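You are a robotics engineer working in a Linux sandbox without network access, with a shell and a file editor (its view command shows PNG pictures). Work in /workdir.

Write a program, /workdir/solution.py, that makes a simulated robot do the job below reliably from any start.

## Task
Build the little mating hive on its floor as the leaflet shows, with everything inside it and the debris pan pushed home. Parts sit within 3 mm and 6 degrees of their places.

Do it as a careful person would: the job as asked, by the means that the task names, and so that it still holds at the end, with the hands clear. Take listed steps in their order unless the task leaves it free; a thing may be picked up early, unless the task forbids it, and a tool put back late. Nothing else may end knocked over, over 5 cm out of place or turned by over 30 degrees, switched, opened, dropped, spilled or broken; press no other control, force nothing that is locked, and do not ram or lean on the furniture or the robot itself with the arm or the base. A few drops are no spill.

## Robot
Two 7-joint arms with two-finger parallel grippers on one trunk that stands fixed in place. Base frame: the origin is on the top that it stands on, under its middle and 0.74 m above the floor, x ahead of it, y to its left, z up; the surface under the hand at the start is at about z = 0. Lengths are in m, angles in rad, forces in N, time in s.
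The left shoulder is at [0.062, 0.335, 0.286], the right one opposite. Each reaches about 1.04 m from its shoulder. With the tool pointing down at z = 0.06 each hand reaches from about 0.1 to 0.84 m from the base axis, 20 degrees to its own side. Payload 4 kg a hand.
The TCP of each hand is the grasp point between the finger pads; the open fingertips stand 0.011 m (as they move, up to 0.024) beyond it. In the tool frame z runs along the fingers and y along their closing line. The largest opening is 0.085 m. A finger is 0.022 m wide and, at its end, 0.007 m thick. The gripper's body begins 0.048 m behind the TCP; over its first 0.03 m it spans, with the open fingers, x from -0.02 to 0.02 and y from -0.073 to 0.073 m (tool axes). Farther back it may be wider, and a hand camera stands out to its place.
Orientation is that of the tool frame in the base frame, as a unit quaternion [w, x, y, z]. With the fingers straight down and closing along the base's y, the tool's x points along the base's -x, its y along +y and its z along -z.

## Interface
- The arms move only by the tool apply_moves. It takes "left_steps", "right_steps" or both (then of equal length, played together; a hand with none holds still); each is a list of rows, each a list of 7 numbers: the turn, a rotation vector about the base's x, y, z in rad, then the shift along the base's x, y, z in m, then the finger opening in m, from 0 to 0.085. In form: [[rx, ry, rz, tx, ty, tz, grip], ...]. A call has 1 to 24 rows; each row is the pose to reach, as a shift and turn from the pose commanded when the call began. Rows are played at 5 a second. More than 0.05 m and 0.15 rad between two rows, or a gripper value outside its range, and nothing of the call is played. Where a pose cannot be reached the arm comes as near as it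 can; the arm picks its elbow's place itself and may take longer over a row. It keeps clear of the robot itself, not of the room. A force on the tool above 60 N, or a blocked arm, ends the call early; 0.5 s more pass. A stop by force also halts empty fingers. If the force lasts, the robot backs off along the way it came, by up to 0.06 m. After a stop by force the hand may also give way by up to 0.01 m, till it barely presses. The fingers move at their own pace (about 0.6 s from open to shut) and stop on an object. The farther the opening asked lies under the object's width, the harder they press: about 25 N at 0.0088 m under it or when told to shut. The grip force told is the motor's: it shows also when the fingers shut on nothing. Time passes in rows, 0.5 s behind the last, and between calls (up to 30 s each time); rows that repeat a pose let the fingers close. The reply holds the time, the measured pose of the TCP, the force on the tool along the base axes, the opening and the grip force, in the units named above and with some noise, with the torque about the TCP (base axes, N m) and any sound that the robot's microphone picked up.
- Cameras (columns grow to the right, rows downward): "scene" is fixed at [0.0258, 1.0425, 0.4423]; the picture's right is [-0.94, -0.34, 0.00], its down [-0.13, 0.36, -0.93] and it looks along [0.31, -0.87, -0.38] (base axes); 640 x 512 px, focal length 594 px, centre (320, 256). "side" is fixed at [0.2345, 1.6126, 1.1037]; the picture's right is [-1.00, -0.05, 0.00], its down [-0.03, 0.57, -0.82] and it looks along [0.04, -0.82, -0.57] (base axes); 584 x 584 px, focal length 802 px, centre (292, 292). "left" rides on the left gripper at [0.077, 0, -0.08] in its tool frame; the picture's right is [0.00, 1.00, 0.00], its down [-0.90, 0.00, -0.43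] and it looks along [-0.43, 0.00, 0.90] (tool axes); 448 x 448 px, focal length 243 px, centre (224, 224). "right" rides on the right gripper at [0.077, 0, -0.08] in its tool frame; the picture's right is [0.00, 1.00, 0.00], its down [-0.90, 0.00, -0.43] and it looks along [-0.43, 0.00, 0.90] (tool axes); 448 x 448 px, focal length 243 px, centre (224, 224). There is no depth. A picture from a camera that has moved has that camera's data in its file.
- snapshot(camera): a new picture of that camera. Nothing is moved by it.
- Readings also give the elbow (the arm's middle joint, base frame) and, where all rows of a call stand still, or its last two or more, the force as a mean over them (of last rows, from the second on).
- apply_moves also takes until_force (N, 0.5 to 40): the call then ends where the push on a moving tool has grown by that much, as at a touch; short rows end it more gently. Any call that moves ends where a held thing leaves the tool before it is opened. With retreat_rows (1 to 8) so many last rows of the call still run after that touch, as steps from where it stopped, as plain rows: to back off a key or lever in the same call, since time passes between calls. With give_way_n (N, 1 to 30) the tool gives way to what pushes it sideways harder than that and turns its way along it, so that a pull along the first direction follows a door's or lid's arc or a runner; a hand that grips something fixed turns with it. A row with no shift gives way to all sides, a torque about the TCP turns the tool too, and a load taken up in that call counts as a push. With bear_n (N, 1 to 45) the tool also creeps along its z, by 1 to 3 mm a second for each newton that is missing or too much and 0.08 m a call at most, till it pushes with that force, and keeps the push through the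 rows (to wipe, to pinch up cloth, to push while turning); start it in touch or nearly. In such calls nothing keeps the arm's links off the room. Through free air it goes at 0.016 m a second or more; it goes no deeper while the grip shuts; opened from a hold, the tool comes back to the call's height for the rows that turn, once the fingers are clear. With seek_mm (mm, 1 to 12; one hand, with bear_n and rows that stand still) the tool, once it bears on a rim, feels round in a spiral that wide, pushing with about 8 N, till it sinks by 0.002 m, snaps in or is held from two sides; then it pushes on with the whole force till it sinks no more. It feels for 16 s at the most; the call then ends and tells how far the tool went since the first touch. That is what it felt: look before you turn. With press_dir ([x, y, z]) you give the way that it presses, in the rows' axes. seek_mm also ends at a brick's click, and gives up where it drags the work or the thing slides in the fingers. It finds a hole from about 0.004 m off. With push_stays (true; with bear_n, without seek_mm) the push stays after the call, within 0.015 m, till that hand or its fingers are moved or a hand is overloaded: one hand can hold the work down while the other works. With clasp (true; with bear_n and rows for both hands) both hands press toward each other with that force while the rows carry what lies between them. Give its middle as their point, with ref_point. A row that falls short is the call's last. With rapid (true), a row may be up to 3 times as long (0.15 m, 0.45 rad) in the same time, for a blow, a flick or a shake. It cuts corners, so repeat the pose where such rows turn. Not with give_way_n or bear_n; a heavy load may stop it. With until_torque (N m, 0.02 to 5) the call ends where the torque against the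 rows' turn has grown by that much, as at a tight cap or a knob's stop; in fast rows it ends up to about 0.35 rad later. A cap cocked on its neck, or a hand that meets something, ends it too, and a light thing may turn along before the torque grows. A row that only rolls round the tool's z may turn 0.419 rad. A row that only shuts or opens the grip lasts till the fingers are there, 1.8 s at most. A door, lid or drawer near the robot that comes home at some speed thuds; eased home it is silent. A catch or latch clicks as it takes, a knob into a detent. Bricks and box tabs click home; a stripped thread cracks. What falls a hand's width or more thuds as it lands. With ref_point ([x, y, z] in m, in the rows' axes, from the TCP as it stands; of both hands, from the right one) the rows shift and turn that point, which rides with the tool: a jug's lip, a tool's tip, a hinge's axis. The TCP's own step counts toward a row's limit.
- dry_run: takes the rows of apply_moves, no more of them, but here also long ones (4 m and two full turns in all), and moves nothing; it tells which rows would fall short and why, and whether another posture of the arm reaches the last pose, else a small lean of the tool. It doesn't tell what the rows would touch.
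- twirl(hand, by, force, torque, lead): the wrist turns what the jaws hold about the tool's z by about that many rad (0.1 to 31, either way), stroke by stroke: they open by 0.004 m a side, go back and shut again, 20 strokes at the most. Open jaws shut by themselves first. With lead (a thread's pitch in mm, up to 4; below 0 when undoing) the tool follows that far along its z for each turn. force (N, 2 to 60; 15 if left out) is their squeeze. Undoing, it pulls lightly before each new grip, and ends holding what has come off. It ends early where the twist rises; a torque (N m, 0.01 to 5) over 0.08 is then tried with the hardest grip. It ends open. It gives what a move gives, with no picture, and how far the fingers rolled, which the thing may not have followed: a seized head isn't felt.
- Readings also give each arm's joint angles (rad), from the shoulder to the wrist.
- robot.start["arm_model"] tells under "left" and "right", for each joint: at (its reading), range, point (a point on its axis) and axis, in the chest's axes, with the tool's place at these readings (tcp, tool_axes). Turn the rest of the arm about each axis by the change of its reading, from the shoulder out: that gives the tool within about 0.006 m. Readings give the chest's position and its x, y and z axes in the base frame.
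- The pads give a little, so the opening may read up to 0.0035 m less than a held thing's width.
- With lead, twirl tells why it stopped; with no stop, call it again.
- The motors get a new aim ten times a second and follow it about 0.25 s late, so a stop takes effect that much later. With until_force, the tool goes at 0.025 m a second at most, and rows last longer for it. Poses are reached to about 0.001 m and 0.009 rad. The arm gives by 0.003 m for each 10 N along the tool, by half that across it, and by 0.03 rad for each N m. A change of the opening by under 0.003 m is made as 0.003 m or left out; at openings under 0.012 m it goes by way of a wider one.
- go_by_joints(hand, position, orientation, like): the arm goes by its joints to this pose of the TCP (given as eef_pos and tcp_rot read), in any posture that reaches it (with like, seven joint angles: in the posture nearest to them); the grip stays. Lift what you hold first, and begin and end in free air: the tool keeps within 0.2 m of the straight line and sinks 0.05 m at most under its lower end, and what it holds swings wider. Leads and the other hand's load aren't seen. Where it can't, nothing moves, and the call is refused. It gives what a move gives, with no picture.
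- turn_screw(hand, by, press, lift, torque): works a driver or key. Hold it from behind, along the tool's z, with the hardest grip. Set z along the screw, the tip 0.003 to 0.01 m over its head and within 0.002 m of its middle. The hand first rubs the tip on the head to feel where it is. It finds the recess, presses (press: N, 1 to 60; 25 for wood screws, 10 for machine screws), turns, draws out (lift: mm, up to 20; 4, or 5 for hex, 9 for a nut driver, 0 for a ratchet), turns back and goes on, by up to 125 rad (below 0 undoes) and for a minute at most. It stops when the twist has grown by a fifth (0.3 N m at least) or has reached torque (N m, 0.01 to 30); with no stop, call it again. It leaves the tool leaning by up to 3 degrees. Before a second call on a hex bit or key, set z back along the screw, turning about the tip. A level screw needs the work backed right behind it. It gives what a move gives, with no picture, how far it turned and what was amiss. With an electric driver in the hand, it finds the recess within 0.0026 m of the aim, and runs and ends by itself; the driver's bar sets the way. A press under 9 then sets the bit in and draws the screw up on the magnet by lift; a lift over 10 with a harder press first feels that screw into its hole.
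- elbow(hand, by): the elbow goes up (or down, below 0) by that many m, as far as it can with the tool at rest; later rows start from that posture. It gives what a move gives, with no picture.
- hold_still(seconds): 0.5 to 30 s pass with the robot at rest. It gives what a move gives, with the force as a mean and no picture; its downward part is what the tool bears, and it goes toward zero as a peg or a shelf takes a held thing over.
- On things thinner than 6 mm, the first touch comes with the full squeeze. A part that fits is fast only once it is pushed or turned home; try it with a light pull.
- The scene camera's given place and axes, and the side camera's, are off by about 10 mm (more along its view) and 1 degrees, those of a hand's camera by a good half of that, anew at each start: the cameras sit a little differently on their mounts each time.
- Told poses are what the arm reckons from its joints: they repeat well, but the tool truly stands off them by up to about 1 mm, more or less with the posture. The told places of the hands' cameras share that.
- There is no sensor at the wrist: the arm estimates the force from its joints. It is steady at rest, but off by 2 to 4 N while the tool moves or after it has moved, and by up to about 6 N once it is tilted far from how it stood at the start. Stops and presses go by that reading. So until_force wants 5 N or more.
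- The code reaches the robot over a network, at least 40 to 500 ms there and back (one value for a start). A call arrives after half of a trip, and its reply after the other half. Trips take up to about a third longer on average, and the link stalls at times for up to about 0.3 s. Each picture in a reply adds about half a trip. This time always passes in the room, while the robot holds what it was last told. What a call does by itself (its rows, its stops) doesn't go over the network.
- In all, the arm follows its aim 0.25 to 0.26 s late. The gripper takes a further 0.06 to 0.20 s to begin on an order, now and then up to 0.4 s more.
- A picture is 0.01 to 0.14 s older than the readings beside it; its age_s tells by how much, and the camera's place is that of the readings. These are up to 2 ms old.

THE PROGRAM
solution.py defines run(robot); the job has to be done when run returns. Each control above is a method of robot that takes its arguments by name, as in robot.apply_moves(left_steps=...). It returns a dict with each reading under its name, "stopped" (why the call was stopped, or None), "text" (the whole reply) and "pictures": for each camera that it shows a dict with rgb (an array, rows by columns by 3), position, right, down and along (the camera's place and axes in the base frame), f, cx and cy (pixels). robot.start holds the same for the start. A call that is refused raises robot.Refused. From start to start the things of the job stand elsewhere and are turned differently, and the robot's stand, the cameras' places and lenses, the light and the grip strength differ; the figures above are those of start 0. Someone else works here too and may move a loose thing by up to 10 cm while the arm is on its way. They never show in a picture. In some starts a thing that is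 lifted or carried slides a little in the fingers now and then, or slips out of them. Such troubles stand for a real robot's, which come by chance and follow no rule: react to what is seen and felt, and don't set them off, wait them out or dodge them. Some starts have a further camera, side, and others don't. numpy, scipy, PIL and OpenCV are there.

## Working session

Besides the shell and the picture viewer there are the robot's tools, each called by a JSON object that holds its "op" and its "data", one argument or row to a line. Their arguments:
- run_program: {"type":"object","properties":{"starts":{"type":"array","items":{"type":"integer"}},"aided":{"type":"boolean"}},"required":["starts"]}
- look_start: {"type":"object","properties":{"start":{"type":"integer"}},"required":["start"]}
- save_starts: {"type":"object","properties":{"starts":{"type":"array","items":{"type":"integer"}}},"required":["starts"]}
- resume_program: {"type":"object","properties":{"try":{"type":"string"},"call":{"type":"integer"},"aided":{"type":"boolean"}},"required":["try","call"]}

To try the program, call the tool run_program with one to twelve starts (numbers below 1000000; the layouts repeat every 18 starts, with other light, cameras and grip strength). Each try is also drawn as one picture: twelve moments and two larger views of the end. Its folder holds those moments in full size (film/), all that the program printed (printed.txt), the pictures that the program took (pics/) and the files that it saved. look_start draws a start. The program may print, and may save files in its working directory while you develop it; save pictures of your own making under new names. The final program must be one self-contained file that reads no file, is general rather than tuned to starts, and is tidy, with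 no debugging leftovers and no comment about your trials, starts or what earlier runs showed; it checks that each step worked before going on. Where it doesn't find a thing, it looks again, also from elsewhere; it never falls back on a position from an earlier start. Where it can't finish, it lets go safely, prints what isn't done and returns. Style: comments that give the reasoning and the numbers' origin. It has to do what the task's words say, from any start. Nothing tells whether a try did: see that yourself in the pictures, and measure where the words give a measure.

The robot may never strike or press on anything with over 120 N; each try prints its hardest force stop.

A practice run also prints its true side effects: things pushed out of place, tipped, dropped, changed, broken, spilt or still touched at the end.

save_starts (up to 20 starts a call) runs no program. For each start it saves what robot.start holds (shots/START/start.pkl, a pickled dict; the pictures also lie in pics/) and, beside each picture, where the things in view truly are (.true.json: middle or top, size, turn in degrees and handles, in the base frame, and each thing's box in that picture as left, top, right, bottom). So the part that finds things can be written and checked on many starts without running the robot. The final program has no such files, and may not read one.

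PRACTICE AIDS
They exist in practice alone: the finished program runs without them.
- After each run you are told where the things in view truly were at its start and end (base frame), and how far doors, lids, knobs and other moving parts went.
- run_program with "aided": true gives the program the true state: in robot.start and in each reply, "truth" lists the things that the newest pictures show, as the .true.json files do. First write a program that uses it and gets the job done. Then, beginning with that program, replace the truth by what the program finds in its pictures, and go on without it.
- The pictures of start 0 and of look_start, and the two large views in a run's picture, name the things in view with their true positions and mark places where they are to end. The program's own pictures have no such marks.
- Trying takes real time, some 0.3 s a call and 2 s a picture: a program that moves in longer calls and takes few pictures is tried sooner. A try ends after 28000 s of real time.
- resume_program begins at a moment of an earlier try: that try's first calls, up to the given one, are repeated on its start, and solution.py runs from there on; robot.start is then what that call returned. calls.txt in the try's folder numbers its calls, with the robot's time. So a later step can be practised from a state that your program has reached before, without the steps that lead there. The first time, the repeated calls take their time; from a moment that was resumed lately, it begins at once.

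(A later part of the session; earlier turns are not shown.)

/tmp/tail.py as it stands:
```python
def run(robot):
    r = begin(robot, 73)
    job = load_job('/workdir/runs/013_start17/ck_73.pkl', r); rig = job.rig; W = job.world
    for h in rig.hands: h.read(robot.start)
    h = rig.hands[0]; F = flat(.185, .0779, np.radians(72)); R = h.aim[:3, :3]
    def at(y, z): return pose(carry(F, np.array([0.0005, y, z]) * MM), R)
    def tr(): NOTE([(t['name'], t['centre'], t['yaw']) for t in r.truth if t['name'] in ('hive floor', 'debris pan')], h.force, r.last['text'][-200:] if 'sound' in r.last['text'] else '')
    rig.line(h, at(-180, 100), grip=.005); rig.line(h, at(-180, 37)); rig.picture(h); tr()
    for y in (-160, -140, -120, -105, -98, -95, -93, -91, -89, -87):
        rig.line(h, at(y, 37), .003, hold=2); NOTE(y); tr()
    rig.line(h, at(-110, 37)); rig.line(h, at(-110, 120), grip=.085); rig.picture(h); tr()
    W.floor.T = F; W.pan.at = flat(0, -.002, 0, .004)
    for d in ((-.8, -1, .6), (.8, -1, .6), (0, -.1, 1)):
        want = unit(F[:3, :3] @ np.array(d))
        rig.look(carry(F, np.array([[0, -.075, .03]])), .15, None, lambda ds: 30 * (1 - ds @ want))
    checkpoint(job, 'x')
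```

```bash
cd /workdir && sed -n 1,125p src/d_vision.py; cat src/e_world.py
```

```text
# ----------------------------------------------------------------------------
# Pictures.  Only the hands' cameras are used: they come close, and their
# poses are known from the joints.
# ----------------------------------------------------------------------------
# The camera in the tool frame, as the robot's description gives it.
MOUNT = pose((0.0767, 0, -0.0803), turn(EY * -0.4445) @ turn(EZ * np.pi / 2))
# Within one picture the told camera pose is good to about 2 mrad and 0.6 mm; the
# mount as a whole may be off by 10 mrad and 6 mm.
VIEW_SCATTER = np.repeat([0.002, 0.6 * MM], 3)
MOUNT_SCATTER = np.repeat([0.010, 6 * MM], 3)


# A shade is (log red/green, log blue/green, log green) less the table's, which takes
# out each camera's cast and exposure.  A colour runs from its lit to its shaded look.
SHADES = {WOOD: [(-0.05, -0.14, 0.65), (0.15, -0.55, -0.6)], GREEN: [(-0.42, 0.06, 0.5), (-0.42, -0.22, -1.0)],
          BLUE: [(-0.41, 0.45, 0.45), (-0.48, 0.32, -1.3)], YELLOW: [(-0.07, -0.38, 0.75), (0.10, -0.85, -0.9)],
          RED: [(0.38, 0.21, 0.1), (1.20, 0.05, -1.4)], ORANGE: [(0.28, -0.25, 0.3), (0.75, -1.10, -1.4)],
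          CREAM: [(-0.18, 0.09, 0.9), (-0.12, 0.04, 0.4)], GREY: [(-0.21, 0.23, 0.9), (-0.18, 0.18, -1.1)],
          BROWN: [(0.04, -0.09, 0.3), (0.16, -0.34, -1.2)], PAPER: [(-0.20, 0.14, 0.9), (-0.19, 0.12, 0.3)],
          VENEER: [(-0.02, 0.02, 0.2), (0.03, -0.04, -0.9)]}
SHADE_SPREAD = np.array([0.07, 0.09, 0.5])


class Camera:
    """What is learnt about one camera: the error of its mount, and the table's tint in it."""

    def __init__(self):
        self.error = np.zeros(6)
        self.doubt = 8 * MM
        self.table = np.array([0.25, -0.30, 4.5])

    def learn_table(self, views):
        """Take the table's shade as the median of what lies at its height ahead of the robot."""
        ground = np.mgrid[0.1:0.55:0.01, -0.35:0.35:0.01, 0:1].reshape(3, -1).T
        shades = []
        for view in views:
            points = carry(inverse(view.T), ground)
            shades.append(look_up(view.shades, view.pixels(points[view.open_to(points)])))
        self.table = np.median(np.vstack(shades), 0)


def look_up(image, pixels, smooth=False):
    """The image's values at an array of pixel places; zero outside."""
    pixels = np.asarray(pixels, np.float32)
    if pixels.size == 0:
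        return np.zeros(pixels.shape[:-1] + image.shape[2:], image.dtype)
    how = cv2.INTER_CUBIC if smooth else cv2.INTER_LINEAR
    rows = pixels.reshape(-1, pixels.shape[-2], 2)
    # OpenCV takes maps of less than 32768 rows.
    values = [cv2.remap(image, rows[i:i + 30000], None, how) for i in range(0, len(rows), 30000)]
    return np.concatenate(values).reshape(pixels.shape[:-1] + image.shape[2:])


class View:
    """One picture with its camera's pose, and how far away the robot's own body is in each pixel."""

    def __init__(self, picture, camera, balls):
        self.camera, self.slip = camera, np.zeros(6)
        axes = np.array([picture["right"], picture["down"], picture["along"]]).T
        self.told = pose(picture["position"], Rotation.from_matrix(axes).as_matrix())
        # The told centre counts from the corner of the first pixel, not from its middle.
        self.f, self.centre = picture["f"], np.array([picture["cx"], picture["cy"]]) - 0.5
        self.rgb = picture["rgb"]
        soft = cv2.GaussianBlur(self.rgb.astype(np.float32), (0, 0), 0.6)
        self.slopes = cv2.Scharr(soft, -1, 1, 0) / 32, cv2.Scharr(soft, -1, 0, 1) / 32
        # A step counts as an edge from 3 % of the brightness, over the grain of 1.5 levels.
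        self.faint = 0.03 * cv2.GaussianBlur(soft.mean(2), (0, 0), 1.5) + 1.5
        logs = np.log(soft + 3)
        self.shades = np.dstack([logs[..., 0] - logs[..., 1], logs[..., 2] - logs[..., 1], logs[..., 1]])
        self.balls, self.maps = balls, {}
        self.mask_robot()

    @property
    def T(self):
        return self.told @ nudge(self.camera.error + self.slip)

    def mask_robot(self):
        self.robot = np.full(self.faint.shape, 9, np.float32)
        centres = carry(inverse(self.T), self.balls[:, :3])
        around = np.linspace(0, 2 * np.pi, 16, endpoint=False)[:, None]
        for i in np.argsort(-centres[:, 2]):
            centre, radius = centres[i], self.balls[i, 3] + self.camera.doubt
            if centre[2] > 0.5 * radius and centre @ centre > (1.3 * radius) ** 2:
                right = unit(np.cross(EY, centre))
                rim = centre + 1.05 * radius * (np.cos(around) * right + np.sin(around) * np.cross(unit(centre), right))
                outline = self.pixels(rim).clip(-5000, 5000).round().astype(np.int32)
                cv2.fillConvexPoly(self.robot, outline, centre[2] - self.balls[i, 3] / 2)

    def pixels(self, points):
        """Where points given in the camera's own axes lie in the picture."""
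        return points[..., :2] / np.maximum(points[..., 2:], 1e-3) * self.f + self.centre

    def open_to(self, points):
        """Which points (camera axes) are in the picture and not behind the robot."""
        pixels = self.pixels(points)
        inside = (abs(pixels - self.centre) < self.centre - 4).all(-1) & (points[..., 2] > 0.03)
        column, row = np.moveaxis(np.where(inside[..., None], pixels + 0.5, 0).astype(int), -1, 0)
        return inside & (self.robot[row, column] > points[..., 2])

    def visible(self, points, scene):
        """Which points (camera axes) nothing hides."""
        clear = self.open_to(points)
        for thing in scene:
            if clear.any():
                local = inverse(thing.T) @ self.T
                clear[clear] = thing.shape.hits(local[:3, 3], points[clear] @ local[:3, :3].T) > 0.9995
        return clear

    def worth(self, things):
        """How much of the things is in the picture, and how large."""
        points = carry(inverse(self.T), np.vstack([carry(t.T, t.shape.skin[::40, :3]) for t in things]))
        return (self.open_to(points) / np.linalg.norm(points, axis=1)).mean()

    def likeness(self, colour):
        """How like the colour each pixel is, from 0 to 1."""
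        if colour not in self.maps:
            lit, shaded = np.array(SHADES[colour]) / SHADE_SPREAD
            offset, line = ((self.shades - self.camera.table) / SHADE_SPREAD - lit).astype(np.float32), np.float32(shaded - lit)
            share = (offset @ line / (line @ line)).clip(0, 1)
            # Strong colours scatter more, as their weakest channel is nearly dark.
            slack = 1 + (2 * share + 1) * (colour in (RED, ORANGE))
            self.maps[colour] = 1 / (1 + (((offset - share[..., None] * line) ** 2).sum(2) / (3 * slack ** 2)) ** 3)
        return self.maps[colour]


# ----------------------------------------------------------------------------
# What is known of the table.
# ----------------------------------------------------------------------------
HALF_TURN = flat(0, 0, np.pi)
UPRIGHT = [np.eye(4)]


def lying(shape, *turns):
    """The poses in which the shape rests on the table after each of these turns (degrees)."""
    rotations = [turn(np.radians(vector)) for vector in turns]
    return [pose(-R @ shape.middle * [1, 1, 0] - EZ * (shape.edges[:, :3] @ R[2]).min(), R) for R in rotations]


# A thing whose pictures score this much is taken without trying other places.
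SURE = 0.58
# How far a thing is looked for that someone has moved (by up to 0.1 m).
MOVED = 0.14
RESTS = {CELL: UPRIGHT + lying(CELL, (0, 76, 0)), BLOCK: UPRIGHT + lying(BLOCK, (0, 90, 0), (90, 0, 0))}


class World:
    """The things of the job; those that have been found make up the scene."""

    def __init__(self):
        def new(name, shape, at=np.eye(4), on=None):
            return Thing(name, shape, at, on)

        self.room = new("room", ROOM)
        self.leaflet, self.table = new("leaflet", LEAFLET, LEAN, self.room), new("table", TABLE, on=self.room)
        self.floor, self.pan = new("floor", FLOOR), new("debris pan", PAN)
        self.feeder, self.candy = new("feeder", FEEDER), new("candy", CANDY)
        self.block, self.crown = new("entrance block", BLOCK), new("crown board", CROWN)
        self.cell, self.roof = new("queen cell", CELL), new("roof", ROOF)
        self.stand = new("cell stand", CELL_STAND)
        # The racks hold their parts 44 and 46 mm apart, on a base 8 mm thick.
        self.wall_rack, self.frame_rack = new("wall rack", WALL_RACK), new("frame rack", FRAME_RACK)
        walls = zip(("entrance wall", "end wall", "side wall", "side wall"), (ENTRANCE_WALL, END_WALL, SIDE_WALL, SIDE_WALL))
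        self.entrance_wall, self.end_wall, *self.side_walls = (
            new(name, shape, flat(0, (44 * i - 66) * MM, z=8 * MM), self.wall_rack) for i, (name, shape) in enumerate(walls))
        frames = zip(("frame", "frame", "frame", "excluder"), (FRAME, FRAME, FRAME, EXCLUDER))
        *self.frames, self.excluder = (
            new(name, shape, flat((46 * i - 69) * MM, 0, z=8 * MM), self.frame_rack) for i, (name, shape) in enumerate(frames))
        self.things = [thing for value in vars(self).values() for thing in np.atleast_1d(value)]
        self.scene = []

    def on_table(self, places, margin=0.0):
        """Which places lie on the table, as far as that is known."""
        if self.room not in self.scene:
            return np.linalg.norm(places - [0.3, 0], axis=1) < 0.9
        local = carry(inverse(self.room.T), np.c_[places, np.zeros(len(places))])[:, :2]
        return ((local > TABLE.least[:2] + margin) & (local < TABLE.most[:2] - margin)).all(1)

    def forget(self, thing):
        self.scene = [other for other in self.scene if other not in family(thing, self.things)]

    def telling(self, thing):
        """What is looked for to find the thing: the racks' bases are of the table's colour,
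        so their parts speak for them."""
        group = family(thing, self.things)
        return group if thing.shape in GRASPS else group[1:] or group

    def admit(self, thing):
        self.scene += [member for member in family(thing, self.things) if member is not self.table and member not in self.scene]

    def guess(self, thing, views):
        """Put the thing where the search likes it best, unchecked."""
        thing.T = np.eye(4)
        for thing.T in likely_places(views, self.scene, self.telling(thing), self.on_table, 1):
            self.admit(thing)

    def find(self, thing, views, near=None, first=False):
        """Search the views for the thing with what rides on it; if found, it joins the scene.

        near is a place and a distance to keep to.  With first, it is first tried where it was.
        """
        def within(places):
            return self.on_table(places) & (near is None or np.linalg.norm(places - near[0][:2], axis=1) < near[1])

        was = thing.T
        self.forget(thing)
        best = self.confirm(thing, views) if first else 0
        best_pose = thing.T if best else was
        for rest in RESTS.get(thing.shape, UPRIGHT):
            if best > SURE:
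                break
            thing.T = rest
            for rank, move in enumerate(likely_places(views, self.scene, self.telling(thing), within, 4)):
                thing.T = move @ rest
                score = self.confirm(thing, views) * (0.97 - 0.07 * rank)
                if score > best:
                    best, best_pose = score, thing.T
        thing.T = best_pose
        if best > 0:
            self.admit(thing)
        return best > 0

    def confirm(self, thing, views):
        """Fit the thing from where it is thought to be; zero if the pictures don't bear it out."""
        scene, telling = list(dict.fromkeys(self.scene + family(thing, self.things))), self.telling(thing)
        views = sorted(views, key=lambda v: -v.worth(telling))[:4]
        slips = [view.slip for view in views]
        rough = (20, 16, 12, 9, 7, 6) if thing is self.room else ()
        fit(views, scene, {thing: standing(15 * MM, 0.2)}, (*rough, 4, 3, 2, 1.5, 1.5), using=telling)
        if thing.shape in (CROWN, FLOOR):
            self.orient(thing, views, scene)
        edges, colours, length = support(views, scene, telling)
        NOTE("confirm", thing.name, thing.T, edges, colours, length)
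        for view, slip in zip(views, slips):
            view.slip = slip
        # Where the table meets the dark walls, much of its edge doesn't show.
        enough = 0.3 if thing is self.room else 0.45
        return edges * min(1, 0.4 + colours) if edges > enough and colours > 0.3 and length > 25 else 0

    def in_sight(self, thing, views):
        """The share of the thing's upper faces that the best of the views would show."""
        points = np.vstack([carry(t.T, t.shape.skin[t.shape.skin[:, 3:6] @ t.T[2, :3] > 0.4][::5, :3]) for t in self.telling(thing)])
        others = [other for other in self.scene if other not in family(thing, self.things)]
        return max(view.visible(carry(inverse(view.T), points), others).mean() for view in views)

    def refresh(self, views, place, but):
        """Bring up to date what else is in good sight near this place."""
        for thing in list(self.scene):
            if (thing.on is None and thing not in (self.room, *but) and math.dist(thing.middle(), place) < 0.3
                    and self.in_sight(thing, views) > 0.8):
                self.find(thing, views, (thing.middle(), MOVED), True)
                self.admit(thing)

    def orient(self, thing, views, scene):
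        """Of the two ways round that a nearly symmetric thing may stand, take the one that fits."""
        ways, scores = (thing.T, thing.T @ HALF_TURN), []
        for thing.T in ways:
            scores.append(support(views, scene, [thing])[0])
        thing.T = ways[np.argmax(scores)]
def NOTE(*a): pass
```

```bash
cd /workdir && cat src/f_planning.py src/g_robot.py
```

```text
# ----------------------------------------------------------------------------
# Planning: room to move, grasps, postures and routes.
# ----------------------------------------------------------------------------
NO_BALLS = np.zeros((0, 4))
AMPLE = 0.05
SWIVELS = np.array([0, -0.3, 0.3, -0.65, 0.65, -1.0, 1.0])


def room_from_things(balls, things, table=True):
    """For each set of balls, how near it comes to the things or the table (AMPLE at most)."""
    flat_list = balls.reshape(-1, 4)
    undersides = flat_list[:, 2] - flat_list[:, 3]
    gaps = np.minimum(undersides, AMPLE) if table else np.full(len(undersides), AMPLE)
    for thing in things:
        T, shape = thing.T, thing.shape
        near = np.flatnonzero(undersides < thing.middle()[2] + abs(T[2, :3]) @ shape.half + AMPLE)
        local = (flat_list[near, :3] - T[:3, 3]) @ T[:3, :3]
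        close = (np.maximum(abs(local - shape.middle) - shape.half, 0) ** 2).sum(1) < (flat_list[near, 3] + AMPLE) ** 2
        near = near[close]
        gaps[near] = np.minimum(gaps[near], shape.distance(local[close]) - flat_list[near, 3])
    return gaps.reshape(balls.shape[:-1]).min(-1)


def room_from_balls(balls, others):
    """For each set of balls, how near it comes to other balls (one set for all, or one for each)."""
    balls, others = np.float32(balls), np.float32(others)
    a, b = balls[..., :3], others[..., :3]
    squares = (a * a).sum(-1)[..., None] + (b * b).sum(-1)[..., None, :] - 2 * a @ b.swapaxes(-1, -2)
    return (np.sqrt(abs(squares)) - balls[..., 3:] - others[..., None, :, 3]).min((-1, -2))


def placed(tools, balls):
    """The balls of a tool frame at each of these poses."""
    centres = balls[:, :3] @ tools[..., :3, :3].swapaxes(-1, -2) + tools[..., None, :3, 3]
    return np.concatenate([centres, np.broadcast_to(balls[:, 3:], (*centres.shape[:-1], 1))], -1)


def raised(T, heights):
    return np.array([shifted(T, EZ * height) for height in heights])


class Space:
    """The room that one arm has among some things and the rest of the robot.

    The limbs' shapes and paths are less exactly known than the hand's, so they are
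    given 8 mm more from things; the robot itself is given 10 mm more.
    """

    def __init__(self, arm, things, others, gap, load=NO_BALLS):
        self.arm, self.things, self.gap, self.load = arm, things, gap, load
        self.others = np.vstack([POLE_BALLS, others])

    def room(self, q, hand_too=True):
        out, carriers = [np.zeros(0)], self.arm.carriers
        column, upper, limbs = (carriers == 0).sum(), (carriers <= 1).sum(), len(carriers)
        for i in range(0, len(q), 200):
            balls = self.arm.balls(q[i:i + 200], self.gap, self.load)
            from_robot = np.minimum(room_from_balls(balls[:, column:], self.others),
                                    room_from_balls(balls[:, (carriers <= 3).sum():], balls[:, :upper]))
            from_things = room_from_things(balls[:, column:limbs], self.things) - 8 * MM
            if hand_too:
                from_things = np.minimum(from_things, room_from_things(balls[:, limbs:], self.things))
            out.append(np.minimum(from_robot - 10 * MM, from_things))
        return np.concatenate(out)

    def postures(self, lines, hand_too=False):
        """For each line of tool poses: the best postures along it, and what they cost (inf: none).

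        Dear are a swung elbow, little room, joints near their stops, and a stretched
        elbow or wrist, where small steps of the tool ask for large ones of the joints.
        """
        count, length = lines.shape[:2]
        best, costs = np.zeros((count, length, 7)), np.full(count, np.inf)
        for swivel in SWIVELS:
            todo = np.flatnonzero(costs > abs(swivel) + 0.15)
            if len(todo) == 0:
                break
            q, good = self.arm.solve(lines[todo], swivel)
            q, good = q.reshape(-1, length, 7), good.reshape(-1, length).all(1)
            good &= (abs(np.diff(q, axis=1)) < 1.5).all((1, 2))
            todo, q = todo[good], q[good]
            room = self.room(q.reshape(-1, 7), hand_too).reshape(-1, length).min(1)
            cost = (abs(swivel) + 40 * (0.03 - room).clip(0) + np.where(room > 0, 0, np.inf)
                    + 5 * (0.25 - self.arm.slack(q).min(1)).clip(0) + 3 * (0.6 - q[..., 3].min(1)).clip(0)
                    + 4 * (0.35 - abs(q[..., 5]).min(1)).clip(0))
            better = cost < costs[todo]
            best[todo[better]], costs[todo[better]] = q[better], cost[better]
        return best, costs

    def route(self, start, goal, lean=np.pi):
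        """Postures that lead from start to goal by straight moves of the joints, or None.

        The shortest way over random by-places is tried, and what proves blocked is struck
        out.  lean is how far a load may tip on the way.  20 mm of room are wanted, except
        near the ends, and less is put up with only if there is no such way.
        """
        dice = np.random.default_rng(1)
        ends = np.array([start, goal])
        end_rooms = self.room(ends)
        uprights = self.arm.links(ends)[:, 7, 2, :3]

        def passable(q, wanted):
            tools = self.arm.links(q)[:, 7]
            way = np.linalg.norm((q[:, None] - ends) * LEVERS, axis=2)
            needed = np.minimum(wanted, (np.minimum(end_rooms, 0.01) - MM + 0.15 * way).min(1))
            level = (tools[:, 2, :3] @ uprights.T).max(1) > math.cos(lean + math.acos(min(1, uprights[0] @ uprights[1])) / 2) - (lean > 2)
            return level & (self.room(q) >= needed)

        for wanted, count, spread in (0.02, 0, 0), (0.02, 60, 0.08), (0.012, 200, 0.14), (0.005, 400, 0.2):
            shares = dice.uniform(-0.3, 1.3, (count, 1)).clip(0, 1)
            seeds = start + shares * (goal - start) + dice.normal(0, spread, (count, 7)) * [2, 0, 2, 0, 0, 0, 0]
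            nodes = ends
            if count:
                tools = self.arm.links(start + shares * (goal - start))[:, 7]
                tools[:, :3, 3] += dice.normal(0, spread, (count, 3)) * dice.uniform(0, 1, (count, 1)) + dice.uniform(0, 0.25, (count, 1)) * EZ
                vias, good = self.arm.settle(seeds, tools, 10)
                vias = vias[good & (self.arm.slack(vias) > 0.1)]
                nodes = np.vstack([ends, vias[passable(vias, wanted + 5 * MM)]]) if len(vias) else ends
            # Each stop on the way costs as much as 0.15 m of travel.
            lengths = np.linalg.norm((nodes[:, None] - nodes) * LEVERS, axis=2) + 0.15
            checked = set()
            for _ in range(2 + count):
                distances, previous = dijkstra(lengths, directed=False, indices=1, return_predecessors=True)
                if np.isinf(distances[0]):
                    break
                path = [0]
                while path[-1] != 1:
                    path.append(previous[path[-1]])
                for a, b in set(itertools.pairwise(path)) - checked:
                    shares = steps(abs(nodes[b] - nodes[a]) @ LEVERS, 0.015)[:, None]
                    q = nodes[a] + shares * (nodes[b] - nodes[a])
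                    if not (passable(q[len(q) // 12::6], wanted).all() and passable(q, wanted).all()):
                        lengths[a, b] = lengths[b, a] = np.inf
                        break
                    checked.add((a, b))
                else:
                    return list(nodes[path[1:]])
        return None


# About how far the hand's outermost parts move for each radian of each joint.
LEVERS = np.array([0.7, 0.7, 0.5, 0.55, 0.35, 0.35, 0.15])


class Grasp:
    """The tool's pose in a thing's frame, the width that the jaws close on, and a cost."""

    def __init__(self, tool, width, cost=0.0):
        self.tool, self.width, self.cost = tool, width, cost


def grasps(centres, across, width, beyond, cost=0.0):
    """Grasps from every side round the line on which the jaws close, with the camera either way.

    The pads meet the thing at one of the centres (mm) and the fingertips reach beyond it
    by one of these lengths; the earlier a centre or a length is named, the better it is.
    """
    found = []
    for (i, centre), (j, extra) in itertools.product(enumerate(centres), enumerate(beyond)):
        for pitch, sign in itertools.product(np.radians(np.arange(0, 360, 12)), (1, -1)):
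            y = sign * unit(across)
            z = turn(y * pitch) @ (-EZ if abs(y[2]) < 0.9 else EX)
            tool = pose(np.array(centre) * MM + z * (extra * MM - fingertip(width * MM)), np.array([np.cross(y, z), y, z]).T)
            found.append(Grasp(tool, width * MM, cost + 0.5 * ((i + 1) // 2) + 0.6 * j))
    return found


def along(centre, axis, *offsets):
    """The centre, and the places either way from it along an axis."""
    return [centre] + [centre + sign * offset * axis for offset in offsets for sign in (1, -1)]


CORNERS = list(itertools.product((1, -1), repeat=2))
GRASPS = {
    FLOOR: sum((grasps([(94.5 * a, 58 * b, 108)], EX, 25, [17]) + grasps([(98 * a, 54.5 * b, 108)], EY, 25, [17], 0.5) for a, b in CORNERS), []),
    PAN: grasps([(0, -78.5, 18)], EX, 16, [10, 4]),
    FEEDER: grasps(along((0, 0, 66), EY, 22), EX, 45, [14]),
    CANDY: grasps([(0, 0, 29)], EX, 32, [5]) + grasps([(0, 0, 29)], EY, 72, [5], 1.0),
    END_WALL: grasps(along((0, 0, 91), EX, 24), EY, 8, [17, 8]),
    ENTRANCE_WALL: grasps(along((0, 0, 91), EX, 24), EY, 8, [17, 8]),
    SIDE_WALL: grasps(along((0, 0, 85), EX, 40), EY, 8, [15, 6]),
    EXCLUDER: grasps(along((0, 0, 94), EY, 25), EX, 6, [9, 4]),
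    BLOCK: grasps(along((0, 0, 17), EX, 4, 7.5), EY, 50, [7, 3]) + grasps(along((0, 0, 16), EY, 14), EX, 12, [7, 2]),
    FRAME: grasps(along((0, 0, 82), EY, 25), EX, 18, [12, 4]),
    CROWN: grasps(along((0, 0, 16), EY, 20, 36), EX, 14, [7, 3]),
    CELL: sum((grasps([(0, 0, 38)], turn(EZ * angle) @ EX, 21.6, [4]) for angle in np.radians(np.arange(0, 180, 15))), []),
    ROOF: grasps(along((0, 0, 48), EX, 16), EY, 14, [8, 3]) + grasps([(0, 0, 48)], EX, 60, [8, 3], 0.7),
}

# ----------------------------------------------------------------------------
# The robot.
# ----------------------------------------------------------------------------
WIDE = 0.085
AIMS = []


class Trouble(Exception):
    """A step didn't work out; it may be tried afresh."""


class Hand:
    """One arm with its gripper and camera: the last readings, and what it was last told."""

    def __init__(self, name, start):
        self.name, self.arm, self.camera = name, Arm(start, name), Camera()
        self.read(start)
        self.aim, self.grip, self.load, self.width = self.T, WIDE, None, 0.0

    def read(self, reply):
        w, x, y, z = reply[self.name + "_tcp_rot"]
        self.T = pose(reply[self.name + "_eef_pos"], Rotation.from_quat([x, y, z, w]).as_matrix())
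        self.q = np.array(reply[self.name + "_joint angles"])
        self.gap = min(reply[self.name + "_finger_gap"], WIDE)
        self.force = np.array(reply[self.name + "_ft_force"])

    def holds(self):
        """Whether the jaws rest on a thing of the expected width; the pads give by up to 3.5 mm."""
        return max(self.width - 4 * MM, self.grip + 0.4 * MM) < self.gap < self.width + 2.5 * MM

    def load_balls(self):
        return NO_BALLS if self.load is None else placed(self.load.at, self.load.shape.balls)

    def balls(self, loaded=False):
        return self.arm.balls(self.q, self.gap, self.load_balls() if loaded else NO_BALLS)[0]

    def column(self):
        """The part of the arm that can't get out of the way."""
        return self.arm.limbs[self.arm.carriers == 0]


class Rig:
    """Moves and pictures, planned against the world."""

    def __init__(self, robot, world):
        self.robot, self.world = robot, world
        self.hands = [Hand(name, robot.start) for name in HANDS]

    def other(self, hand):
        return self.hands[hand is self.hands[0]]

    def call(self, control, **arguments):
        """Call the robot; tells why the call was stopped, if it was."""
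        try:
            reply = getattr(self.robot, control)(**arguments)
        except self.robot.Refused as refusal:
            raise Trouble(f"the robot refused a move ({refusal})") from None
        for hand in self.hands:
            hand.read(reply)
        return reply["stopped"]

    def line(self, hand, goal, row=0.02, grip=None, hold=0, **guard):
        """Move the tool straight to the goal in rows of this length; tells whether it was stopped."""
        hand.grip = hand.grip if grip is None else float(np.clip(grip, 0, WIDE))
        distance, angle = apart(hand.aim, goal)
        count = max(1, math.ceil(distance / row), math.ceil(angle / (4 * row)))
        way = [between(hand.aim, goal, min(1, (i + 1) / count)) for i in range(count + hold)]
        for i in range(0, len(way), 24):
            rows = [[*turn_of(T[:3, :3] @ hand.aim[:3, :3].T).tolist(), *(T - hand.aim)[:3, 3].tolist(), hand.grip] for T in way[i:i + 24]]
            stopped = self.call("apply_moves", **{hand.name + "_steps": rows}, **guard)
            hand.aim = way[i:i + 24][-1]
            AIMS.append((hand.name, hand.aim, hand.T, stopped, len(rows), hold))
            # After a stop, or short of a pose, the next rows count from where the tool is.
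            if stopped or apart(hand.aim, hand.T)[0] > 8 * MM:
                hand.aim = hand.T
                return stopped or "fell short"
        return None

    def jaws(self, hand, opening):
        self.line(hand, hand.aim, grip=opening, hold=2)

    def space(self, hand, without=(), whole=True):
        """The hand's space, with the other arm as it stands or (not whole) taken to give way."""
        other = self.other(hand)
        things = [thing for thing in self.world.scene if thing not in without and not (hand.load and hand.load in (thing, thing.on))]
        return Space(hand.arm, things, other.balls(True) if whole else other.column(), hand.gap, hand.load_balls())

    def swing(self, hand, goal):
        """Go by the joints, in pieces short enough for the robot: it lets the tool stray
        0.2 m from the straight line and sink 0.05 m under its lower end."""
        q = np.linspace(hand.q, goal, 21)
        tools = hand.arm.links(q)[:, 7]
        places = tools[:, :3, 3]
        if (np.linalg.norm(places - np.linspace(places[0], places[-1], 21), axis=1).max() > 0.13
                or places[:, 2].min() < places[[0, -1], 2].min() - 0.03):
            self.swing(hand, q[10])
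            return self.swing(hand, goal)
        x, y, z, w = Rotation.from_matrix(tools[-1, :3, :3]).as_quat().tolist()
        stopped = self.call("go_by_joints", hand=hand.name, position=places[-1].tolist(), orientation=[w, x, y, z], like=goal.tolist())
        hand.aim = hand.T if stopped else tools[-1]
        if stopped:
            raise Trouble(f"the {hand.name} arm was stopped on its way ({stopped})")

    def travel(self, hand, goal):
        """Bring the arm to a posture by a free route; the other arm gives way if it must."""
        if abs(hand.q - goal).max() < 0.01:
            return
        lean = np.pi if hand.load is None else 0.45
        self.make_way(hand, goal[None])
        route = self.space(hand).route(hand.q, goal, lean)
        if route is None and self.park(self.other(hand)):
            route = self.space(hand).route(hand.q, goal, lean)
        if route is None:
            raise Trouble(f"no free route for the {hand.name} arm")
        for posture in route:
            self.swing(hand, posture)

    def make_way(self, hand, postures):
        """Have the other arm keep 50 mm off these postures."""
        other = self.other(hand)
        needed = hand.arm.balls(postures, WIDE, hand.load_balls())[:, len(hand.column()):]
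        if room_from_balls(needed, other.balls()[len(other.column()):]).min() < 0.05:
            self.park(other, needed.reshape(-1, 4))

    def park(self, hand, keep_off=NO_BALLS):
        """Raise the arm into a crook over its own column; tells whether it moved."""
        if hand.load is not None:
            return False
        outward = np.sign(hand.arm.shoulder[1]) * hand.arm.signs[0]
        q = np.array([(outward * azimuth, lean, 0, 1.2 - lean, 0, 1.7, hand.q[6].clip(-2.8, 2.8))
                      for azimuth in (0.9, 0.5, 1.4, 0, 2.0, -0.5, -1.2) for lean in (-0.35, -0.7, 0)])
        space = self.space(hand)
        room = np.minimum(space.room(q), room_from_balls(hand.arm.balls(q, hand.gap), np.vstack([keep_off, POLE_BALLS])) - 0.03)
        for goal in q[np.argsort(-room.clip(None, 0.03), kind="stable")][:3]:
            if abs(goal - hand.q).max() < 0.1:
                return False
            route = space.route(hand.q, goal)
            if route is not None:
                for posture in route:
                    self.swing(hand, posture)
                return True
        return False

    def picture(self, hand):
        """A picture from the hand's camera, once the arm has come to rest."""
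        self.call("hold_still", seconds=0.5)
        picture = self.robot.snapshot(camera=hand.name)["pictures"][hand.name]
        return View(picture, hand.camera, np.vstack([POLE_BALLS] + [h.balls() for h in self.hands]))

    def look(self, *wishes):
        """A picture from a camera aimed as wished, or None."""
        hand = self.aim_camera(*wishes)
        return hand and self.picture(hand)

    def aim_camera(self, points, distance, hands=None, dislike=None, keep_off=NO_BALLS):
        """Bring a camera to where it sees these points from about that far; tells its hand, or None.

        dislike(directions) is an added cost for each direction from the points to the camera.
        """
        target = points.mean(0)
        directions = np.array([turn(EZ * azimuth) @ turn(-EY * elevation) @ EX
                               for azimuth in np.radians(np.arange(0, 360, 30)) for elevation in np.radians([20, 35, 50, 65, 80])])
        cameras, costs = [], []
        for direction, extra in zip(directions, dislike(directions) if dislike else 1 - directions[:, 2]):
            for farther in 1, 1.5:
                eye = target + farther * distance * direction
                hidden = np.min([t.shape.hits(carry(inverse(t.T), eye), (points - eye) @ t.T[:3, :3]) for t in self.world.scene], 0) < 0.97
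                side = unit(np.cross(direction, EZ))
                for roll in np.radians(np.arange(0, 360, 45)):
                    # Aimed 12 degrees off, the points show in the upper part, clear of the fingers.
                    cameras.append(pose(eye, np.array([side, np.cross(side, direction), -direction]).T @ turn(EZ * roll) @ turn(-EX * 0.2)))
                    costs.append(extra + 4 * hidden.mean() + 2 * (farther - 1))
        tools, costs = np.array(cameras) @ inverse(MOUNT), np.array(costs)
        tools, costs = tools[tools[:, 2, 2] < 0], costs[tools[:, 2, 2] < 0]
        choices = []
        for hand in hands or [h for h in self.hands if h.load is None]:
            space = self.space(hand, whole=self.other(hand).load is not None)
            space.others = np.vstack([space.others, keep_off])
            cheap = np.argsort(costs)[:400]
            q, posture_costs = space.postures(tools[cheap, None], hand_too=True)
            q, total = q[:, 0], costs[cheap] + posture_costs + 0.5 * np.linalg.norm((q[:, 0] - hand.q) * LEVERS, axis=1)
            for i in np.argsort(total)[:25]:
                if np.isfinite(total[i]):
                    eye = (tools[cheap[i]] @ MOUNT)[:3, 3]
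                    sight = chain(target, eye + 0.1 * unit(target - eye), 0.01)
                    body = np.vstack([hand.arm.balls(q[i], hand.gap)[0, :len(hand.arm.limbs)], space.others])
                    choices.append((total[i] + 3 * (room_from_balls(sight, body) < -0.005), hand, q[i]))
        for _, hand, posture in sorted(choices, key=lambda choice: choice[0])[:4]:
            try:
                self.travel(hand, posture)
            except Trouble:
                continue
            return hand
        return None
```

```bash
cd /workdir && cat src/h_transfer.py; cat dev/tail.py dev/hook.py dev/mk.sh
```

```text
# ----------------------------------------------------------------------------
# The leaflet's steps.
# ----------------------------------------------------------------------------
class Step:
    """How one part goes onto the floor; lengths in millimetres, in the floor's frame.

    turns: in how many ways round it fits.  entry: how far from the seat the close fit
    begins.  drop: how far above the seat it is let go, where the fingers can't follow.
    """

    def __init__(self, shape, x, y, z, yaw=0.0, turns=2, entry=0, drop=0):
        self.shape, self.turns, self.seat = shape, turns, flat(x * MM, y * MM, yaw, z * MM)
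        self.out = -EY if shape is PAN else EZ
        end = drop * EZ
        mouth = end + self.out * (entry - end @ self.out)
        # The part is lined up 5 mm before the close fit.  It comes there from 25 mm over the pins.
        hover = mouth + 5 * self.out
        free = [max(159 - z, entry + 25) * EZ]
        if shape is PAN:
            free = [hover - 10 * EY + 45 * EZ]
        if shape is BLOCK:
            # Its pocket lies only 3 mm off the entrance wall, so it comes in from outside.
            free = [(-20, 0, 35), (-20, 0, 80)]
        self.offsets = np.array([end, mouth, hover, *free]) * MM

    def seats(self):
        return [self.seat @ flat(0, 0, 2 * np.pi * i / self.turns) for i in range(self.turns)]

    def ways(self, floor):
        """For each way round: the part's poses from where it is let go out to free air."""
        return [floor @ np.array([shifted(seat, by) for by in self.offsets]) for seat in self.seats()]


STEPS = [
    Step(PAN, 0, -2, 2, turns=1, entry=120, drop=2),
    Step(FEEDER, 58.4, 0, DECK, entry=4),
    Step(CANDY, 58.4, 0, DECK + 2.5, entry=77.5, drop=56),
    Step(END_WALL, 98, 0, DECK, np.pi / 2, entry=100),
    Step(ENTRANCE_WALL, -98, 0, DECK, np.pi / 2, entry=100),
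    Step(SIDE_WALL, 0, 58, DECK, turns=1, entry=100),
    Step(SIDE_WALL, 0, -58, DECK, turns=1, entry=100),
    Step(EXCLUDER, 23.9, 0, DECK, entry=10),
    Step(BLOCK, -111, 0, DECK, entry=4),
    *(Step(FRAME, x, 0, EAVES - 10 - 77, entry=10, drop=2.5) for x in (-0.1, -33.2, -66.1)),
    Step(CROWN, 0, 0, EAVES, turns=1, entry=8),
    Step(CELL, -49.6, 0, EAVES + 6 - 31, turns=6, entry=31),
    Step(ROOF, 0, 0, 117, entry=31),
]

# ----------------------------------------------------------------------------
# Choosing how a thing is taken from one place to another.
# ----------------------------------------------------------------------------
# How one grasp works out at one place: the arm's postures along the way, the
# opening of the jaws there, and the cost.
Fit = collections.namedtuple("Fit", "way postures opening cost")
Transfer = collections.namedtuple("Transfer", "hand grasp take give cost")

# By how much the jaws open wider than the thing, with what that costs: to come down
# round a thing takes more room than to let go of it.
TO_TAKE = (24 * MM, 0), (14 * MM, 0.4), (8 * MM, 1.2)
TO_GIVE = (12 * MM, 0), (6 * MM, 0.2), (3.5 * MM, 0.6)


def fits(rig, hand, part, way, choices, margins, standing_at=None):
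    """Those of the grasps that work all along a way of the part's poses, each with its Fit.

    The way starts where the part rests, and the open hand comes or goes straight above that.
    """
    choices = list(choices)
    if not choices:
        return {}
    tools = way @ np.array([grasp.tool for grasp in choices])[:, None]
    widths = np.array([grasp.width for grasp in choices])
    leans = np.arccos(np.clip(-tools[:, 0, 2, 2], -1, 1))
    costs = np.where(leans < 1.35, (leans / 0.55) ** 2, np.inf)
    space = rig.space(hand, [part], whole=False)
    space.load, space.gap = NO_BALLS, WIDE / 2
    resting = Thing(part.name, part.shape, way[0] if standing_at is None else standing_at)
    lifts = raised(np.eye(4), [0, 0.012, 0.025, 0.05, 0.08])
    openings = np.zeros(len(choices))
    for width in np.unique(widths):
        these = np.flatnonzero((widths == width) & np.isfinite(costs))
        above = lifts @ tools[these, :1]
        closed = np.minimum.reduce([
            room_from_things(placed(tools[these], finger_balls(width)), space.things).min(1),
            room_from_things(placed(np.hstack([above, tools[these]]), HAND_BALLS), space.things).min(1) - 2 * MM,
            room_from_things(placed(above, HAND_BALLS), [resting]).min(1) - 2 * MM])
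        best = np.full(len(these), np.inf)
        for margin, cost in margins:
            todo = np.flatnonzero((best > cost + 0.3) & (closed > MM))
            opening = min(width + margin, WIDE)
            balls = placed(above[todo], finger_balls(opening))
            room = np.minimum(room_from_things(balls, space.things).min(1), closed[todo])
            # Beside the thing itself the open fingers have only the room that their opening gives.
            feasible = (room > MM) & (room_from_things(balls, [resting]).min(1) > MM)
            total = np.where(feasible, cost + 150 * (5 * MM - room).clip(0), np.inf)
            openings[these[todo[total < best[todo]]]] = opening
            best[todo] = np.minimum(best[todo], total)
        costs[these] += best
    good = np.flatnonzero(np.isfinite(costs))
    postures, arm_costs = space.postures(tools[good])
    return {choices[i]: Fit(way, q, openings[i], costs[i] + cost)
            for i, q, cost in zip(good, postures, arm_costs) if np.isfinite(cost)}


def cheapest(tables):
    """For each grasp the best of its fits in several tables, each table with an added cost."""
    best = {}
    for table, extra in tables:
        for grasp, found in table.items():
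            if grasp not in best or found.cost + extra < best[grasp].cost:
                best[grasp] = found._replace(cost=found.cost + extra)
    return best


def takings(rig, hand, part, at):
    """The grasps by which the hand can pick the part up from a pose.

    It is lifted clear of everything (150 mm) if the arm reaches that far, else of the
    racks' pegs.  A light thing that lies at the end of the arm's reach may also be met
    askew, since the closing jaws square it up.
    """
    choices = GRASPS[part.shape]
    high = fits(rig, hand, part, raised(at, [0, 0.07, 0.15]), choices, TO_TAKE)
    rest = [grasp for grasp in choices if grasp not in high]
    tables = [(high, 0), (fits(rig, hand, part, raised(at, [0, 0.05]), rest, TO_TAKE), 0.8)]
    if part.shape in (BLOCK, CANDY) and not any(table for table, _ in tables):
        for askew in -0.25, 0.25, -0.5, 0.5:
            way = raised(pose(at[:3, 3], turn(EZ * askew) @ at[:3, :3]), [0, 0.05])
            tables.append((fits(rig, hand, part, way, choices, [(45 * MM, 0)], at), 1 + 4 * abs(askew)))
    return cheapest(tables)


def givings(rig, hand, part, ways, choices):
    """Those of the grasps by which the hand can bring the part to the end of one of these ways."""
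    return cheapest([(fits(rig, hand, part, way, choices, TO_GIVE), 0) for way in ways])


def best_transfer(rig, part, ways, takes):
    """The best way to bring the part along one of these ways, given each hand's takings; or None."""
    found = []
    for hand, take in takes.items():
        for grasp, give in givings(rig, hand, part, ways, take).items():
            swing = np.linalg.norm((take[grasp].postures[-1] - give.postures[-1]) * LEVERS)
            found.append(Transfer(hand, grasp, take[grasp], give, grasp.cost + take[grasp].cost + give.cost + 0.2 * swing))
    return min(found, key=lambda transfer: transfer.cost, default=None)


def set_down(at):
    """The way by which a thing is put on the table."""
    return raised(at, [0, 0.07, 0.15])


def reach_cost(rig, points):
    """For points on the table: how far each is outside the ring round an arm's column in
    which that arm works easily from above; summed over the arms, with the better one doubled."""
    spans = np.array([np.linalg.norm(points[..., :2] - hand.arm.shoulder[:2], axis=-1) for hand in rig.hands])
    outside = (0.30 - spans).clip(0) + (spans - 0.62).clip(0)
    return outside.sum(0) + outside.min(0)


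def free_places(rig, thing, balls, others, wanted, turns):
    """Upright poses on a 25 mm grid at which these balls of the thing lie on the table and
    touch nothing, with a cost that grows as room and reach fall short."""
    grid = np.mgrid[0.1:0.8:0.025, -0.5:0.5:0.025].reshape(2, -1).T
    rotations = np.array([flat(0, 0, yaw) for yaw in np.arange(turns) * 2 * np.pi / turns])
    poses = np.tile(rotations, (len(grid), 1, 1))
    poses[:, :2, 3] = np.repeat(grid, turns, 0)
    poses = np.vstack([[thing.T], poses])
    poses = poses[reach_cost(rig, poses[:, :3, 3]) < 0.45]
    robot = np.vstack([POLE_BALLS] + [hand.column() for hand in rig.hands])
    costs = []
    for i in range(0, len(poses), 500):
        spread = placed(poses[i:i + 500], balls)
        room = np.minimum(room_from_things(spread, others, table=False), room_from_balls(spread, robot) - 0.02)
        on_table = rig.world.on_table(spread[..., :2].reshape(-1, 2), 0.01).reshape(len(spread), -1).all(1)
        costs.append(np.where(on_table & (room > 6 * MM), 3 * (1 - room / wanted).clip(0) ** 2, np.inf)
                     + 10 * reach_cost(rig, spread).mean(1))
    costs = np.concatenate(costs)
    return poses[np.isfinite(costs)], costs[np.isfinite(costs)]


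def spread_out(poses, costs, count):
    """The cheapest few of the poses, leaving out those within 60 mm and 35 degrees of a cheaper one."""
    chosen = []
    for i in np.argsort(costs)[:3000]:
        if len(chosen) < count and all(np.any(np.greater(apart(poses[i], other), (0.06, 0.6))) for other in chosen):
            chosen.append(poses[i])
    return chosen
def run(robot):
    cfg = eval(open('/workdir/dev/cfg.txt').read())
    resumed = robot.start.get('time_s', 0) > 0
    r = begin(robot, cfg['call'] if resumed else 0)
    try:
        if resumed:
            job = load_job('/workdir/runs/%s/ck_%d.pkl' % (cfg['try'], cfg['call']), r)
            for h in job.rig.hands: h.read(robot.start)
        else:
            job = Job(r); job.survey(); job.sited = False
            for t in job.world.scene: NOTE('is', t.name, t.T)
            for h in job.rig.hands: NOTE(h.name, h.camera.error * 1000)
            checkpoint(job, 'survey')
        if not job.sited:
            site = job.choose_site()
            if site is not None: job.persist(job.move_floor, site)
            job.sited = True; checkpoint(job, 'site')
        for step in STEPS[len(job.built):cfg.get('upto', 15)]:
            job.persist(job.place, step); checkpoint(job, 'after ' + job.built[-1].name)
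        print('DONE', len(job.built))
    except Exception as e:
        NOTE(traceback.format_exc()); print('FAILED', e)
    pickle.dump(AIMS, open('aims.pkl', 'wb'))

# ======== development hooks (not part of the final program) ========
import pickle, time, os, sys, io, traceback
np.set_printoptions(precision=4, suppress=True, linewidth=200)
_F = None
def NOTE(*a):
    def f(x):
        if isinstance(x, np.ndarray) and x.shape == (4, 4): return '<%.1f %.1f %.1f yaw %.2f tilt %.2f>' % (*(x[:3, 3] * 1000), np.degrees(yaw_of(x)), np.degrees(np.arccos(min(1, abs(x[2, 2])))))
        if isinstance(x, (float, np.floating)): return '%.3g' % x
        return str(x)
    if _F: _F.write('[%d] ' % _R.n + ' '.join(f(x) for x in a) + '\n'); _F.flush()
class Rec:
    def __init__(s, r, n=0):
        s.r = r; s.start = r.start; s.Refused = r.Refused; s.n = n; s.truth = {}; s.f = open('rec.pkl', 'wb')
        s.dump(('start', {}, {k: v for k, v in r.start.items() if k != 'pictures'}))
    def dump(s, x):
        if s.f: pickle.dump(x, s.f); s.f.flush()
    def __getattr__(s, name):
        def call(**kw):
            s.n += 1
            try: rep = getattr(s.r, name)(**kw)
            except s.Refused as e:
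                s.dump((name, kw, str(e))); NOTE('REFUSED', name, e); raise
            s.dump((name, kw, {**rep, 'pictures': {c: {k: v for k, v in p.items() if k != 'rgb'} for c, p in rep.get('pictures', {}).items()}}))
            if rep.get('stopped'): NOTE('stopped', name, rep['stopped'])
            if 'truth' in rep: s.truth = rep['truth']
            s.last = rep
            return rep
        return call
_SHAPES = {k: v for k, v in list(globals().items()) if isinstance(v, Shape)}
def save_job(job, name):
    class P(pickle.Pickler):
        def persistent_id(s, o):
            if isinstance(o, Rec): return 'robot'
            if isinstance(o, Shape):
                for k, v in _SHAPES.items():
                    if v is o: return k
            if isinstance(o, type) and globals().get(o.__name__) is o: return o.__name__
    with open(name, 'wb') as f: P(f).dump(job)
def load_job(name, robot):
    class U(pickle.Unpickler):
        def persistent_load(s, k): return robot if k == 'robot' else globals()[k]
    return U(open(name, 'rb')).load()
def checkpoint(job, tag):
    NOTE('CHECKPOINT', tag, 'cpu %.0f' % time.process_time(), 'wall %.0f' % (time.time() - _T0)); save_job(job, 'ck_%d.pkl' % _R.n)
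def begin(robot, n=0):
    global _F, _R, _T0
    _F = open('notes.txt', 'w'); _R = Rec(robot, n); _T0 = time.time()
    return _R
#!/bin/bash
# usage: mk.sh tail.py  -> solution.py = src + hooks + tail
cd /workdir; cat src/*.py dev/hook.py "$@" > solution.py; python3 -m py_compile solution.py && wc -l solution.py
```

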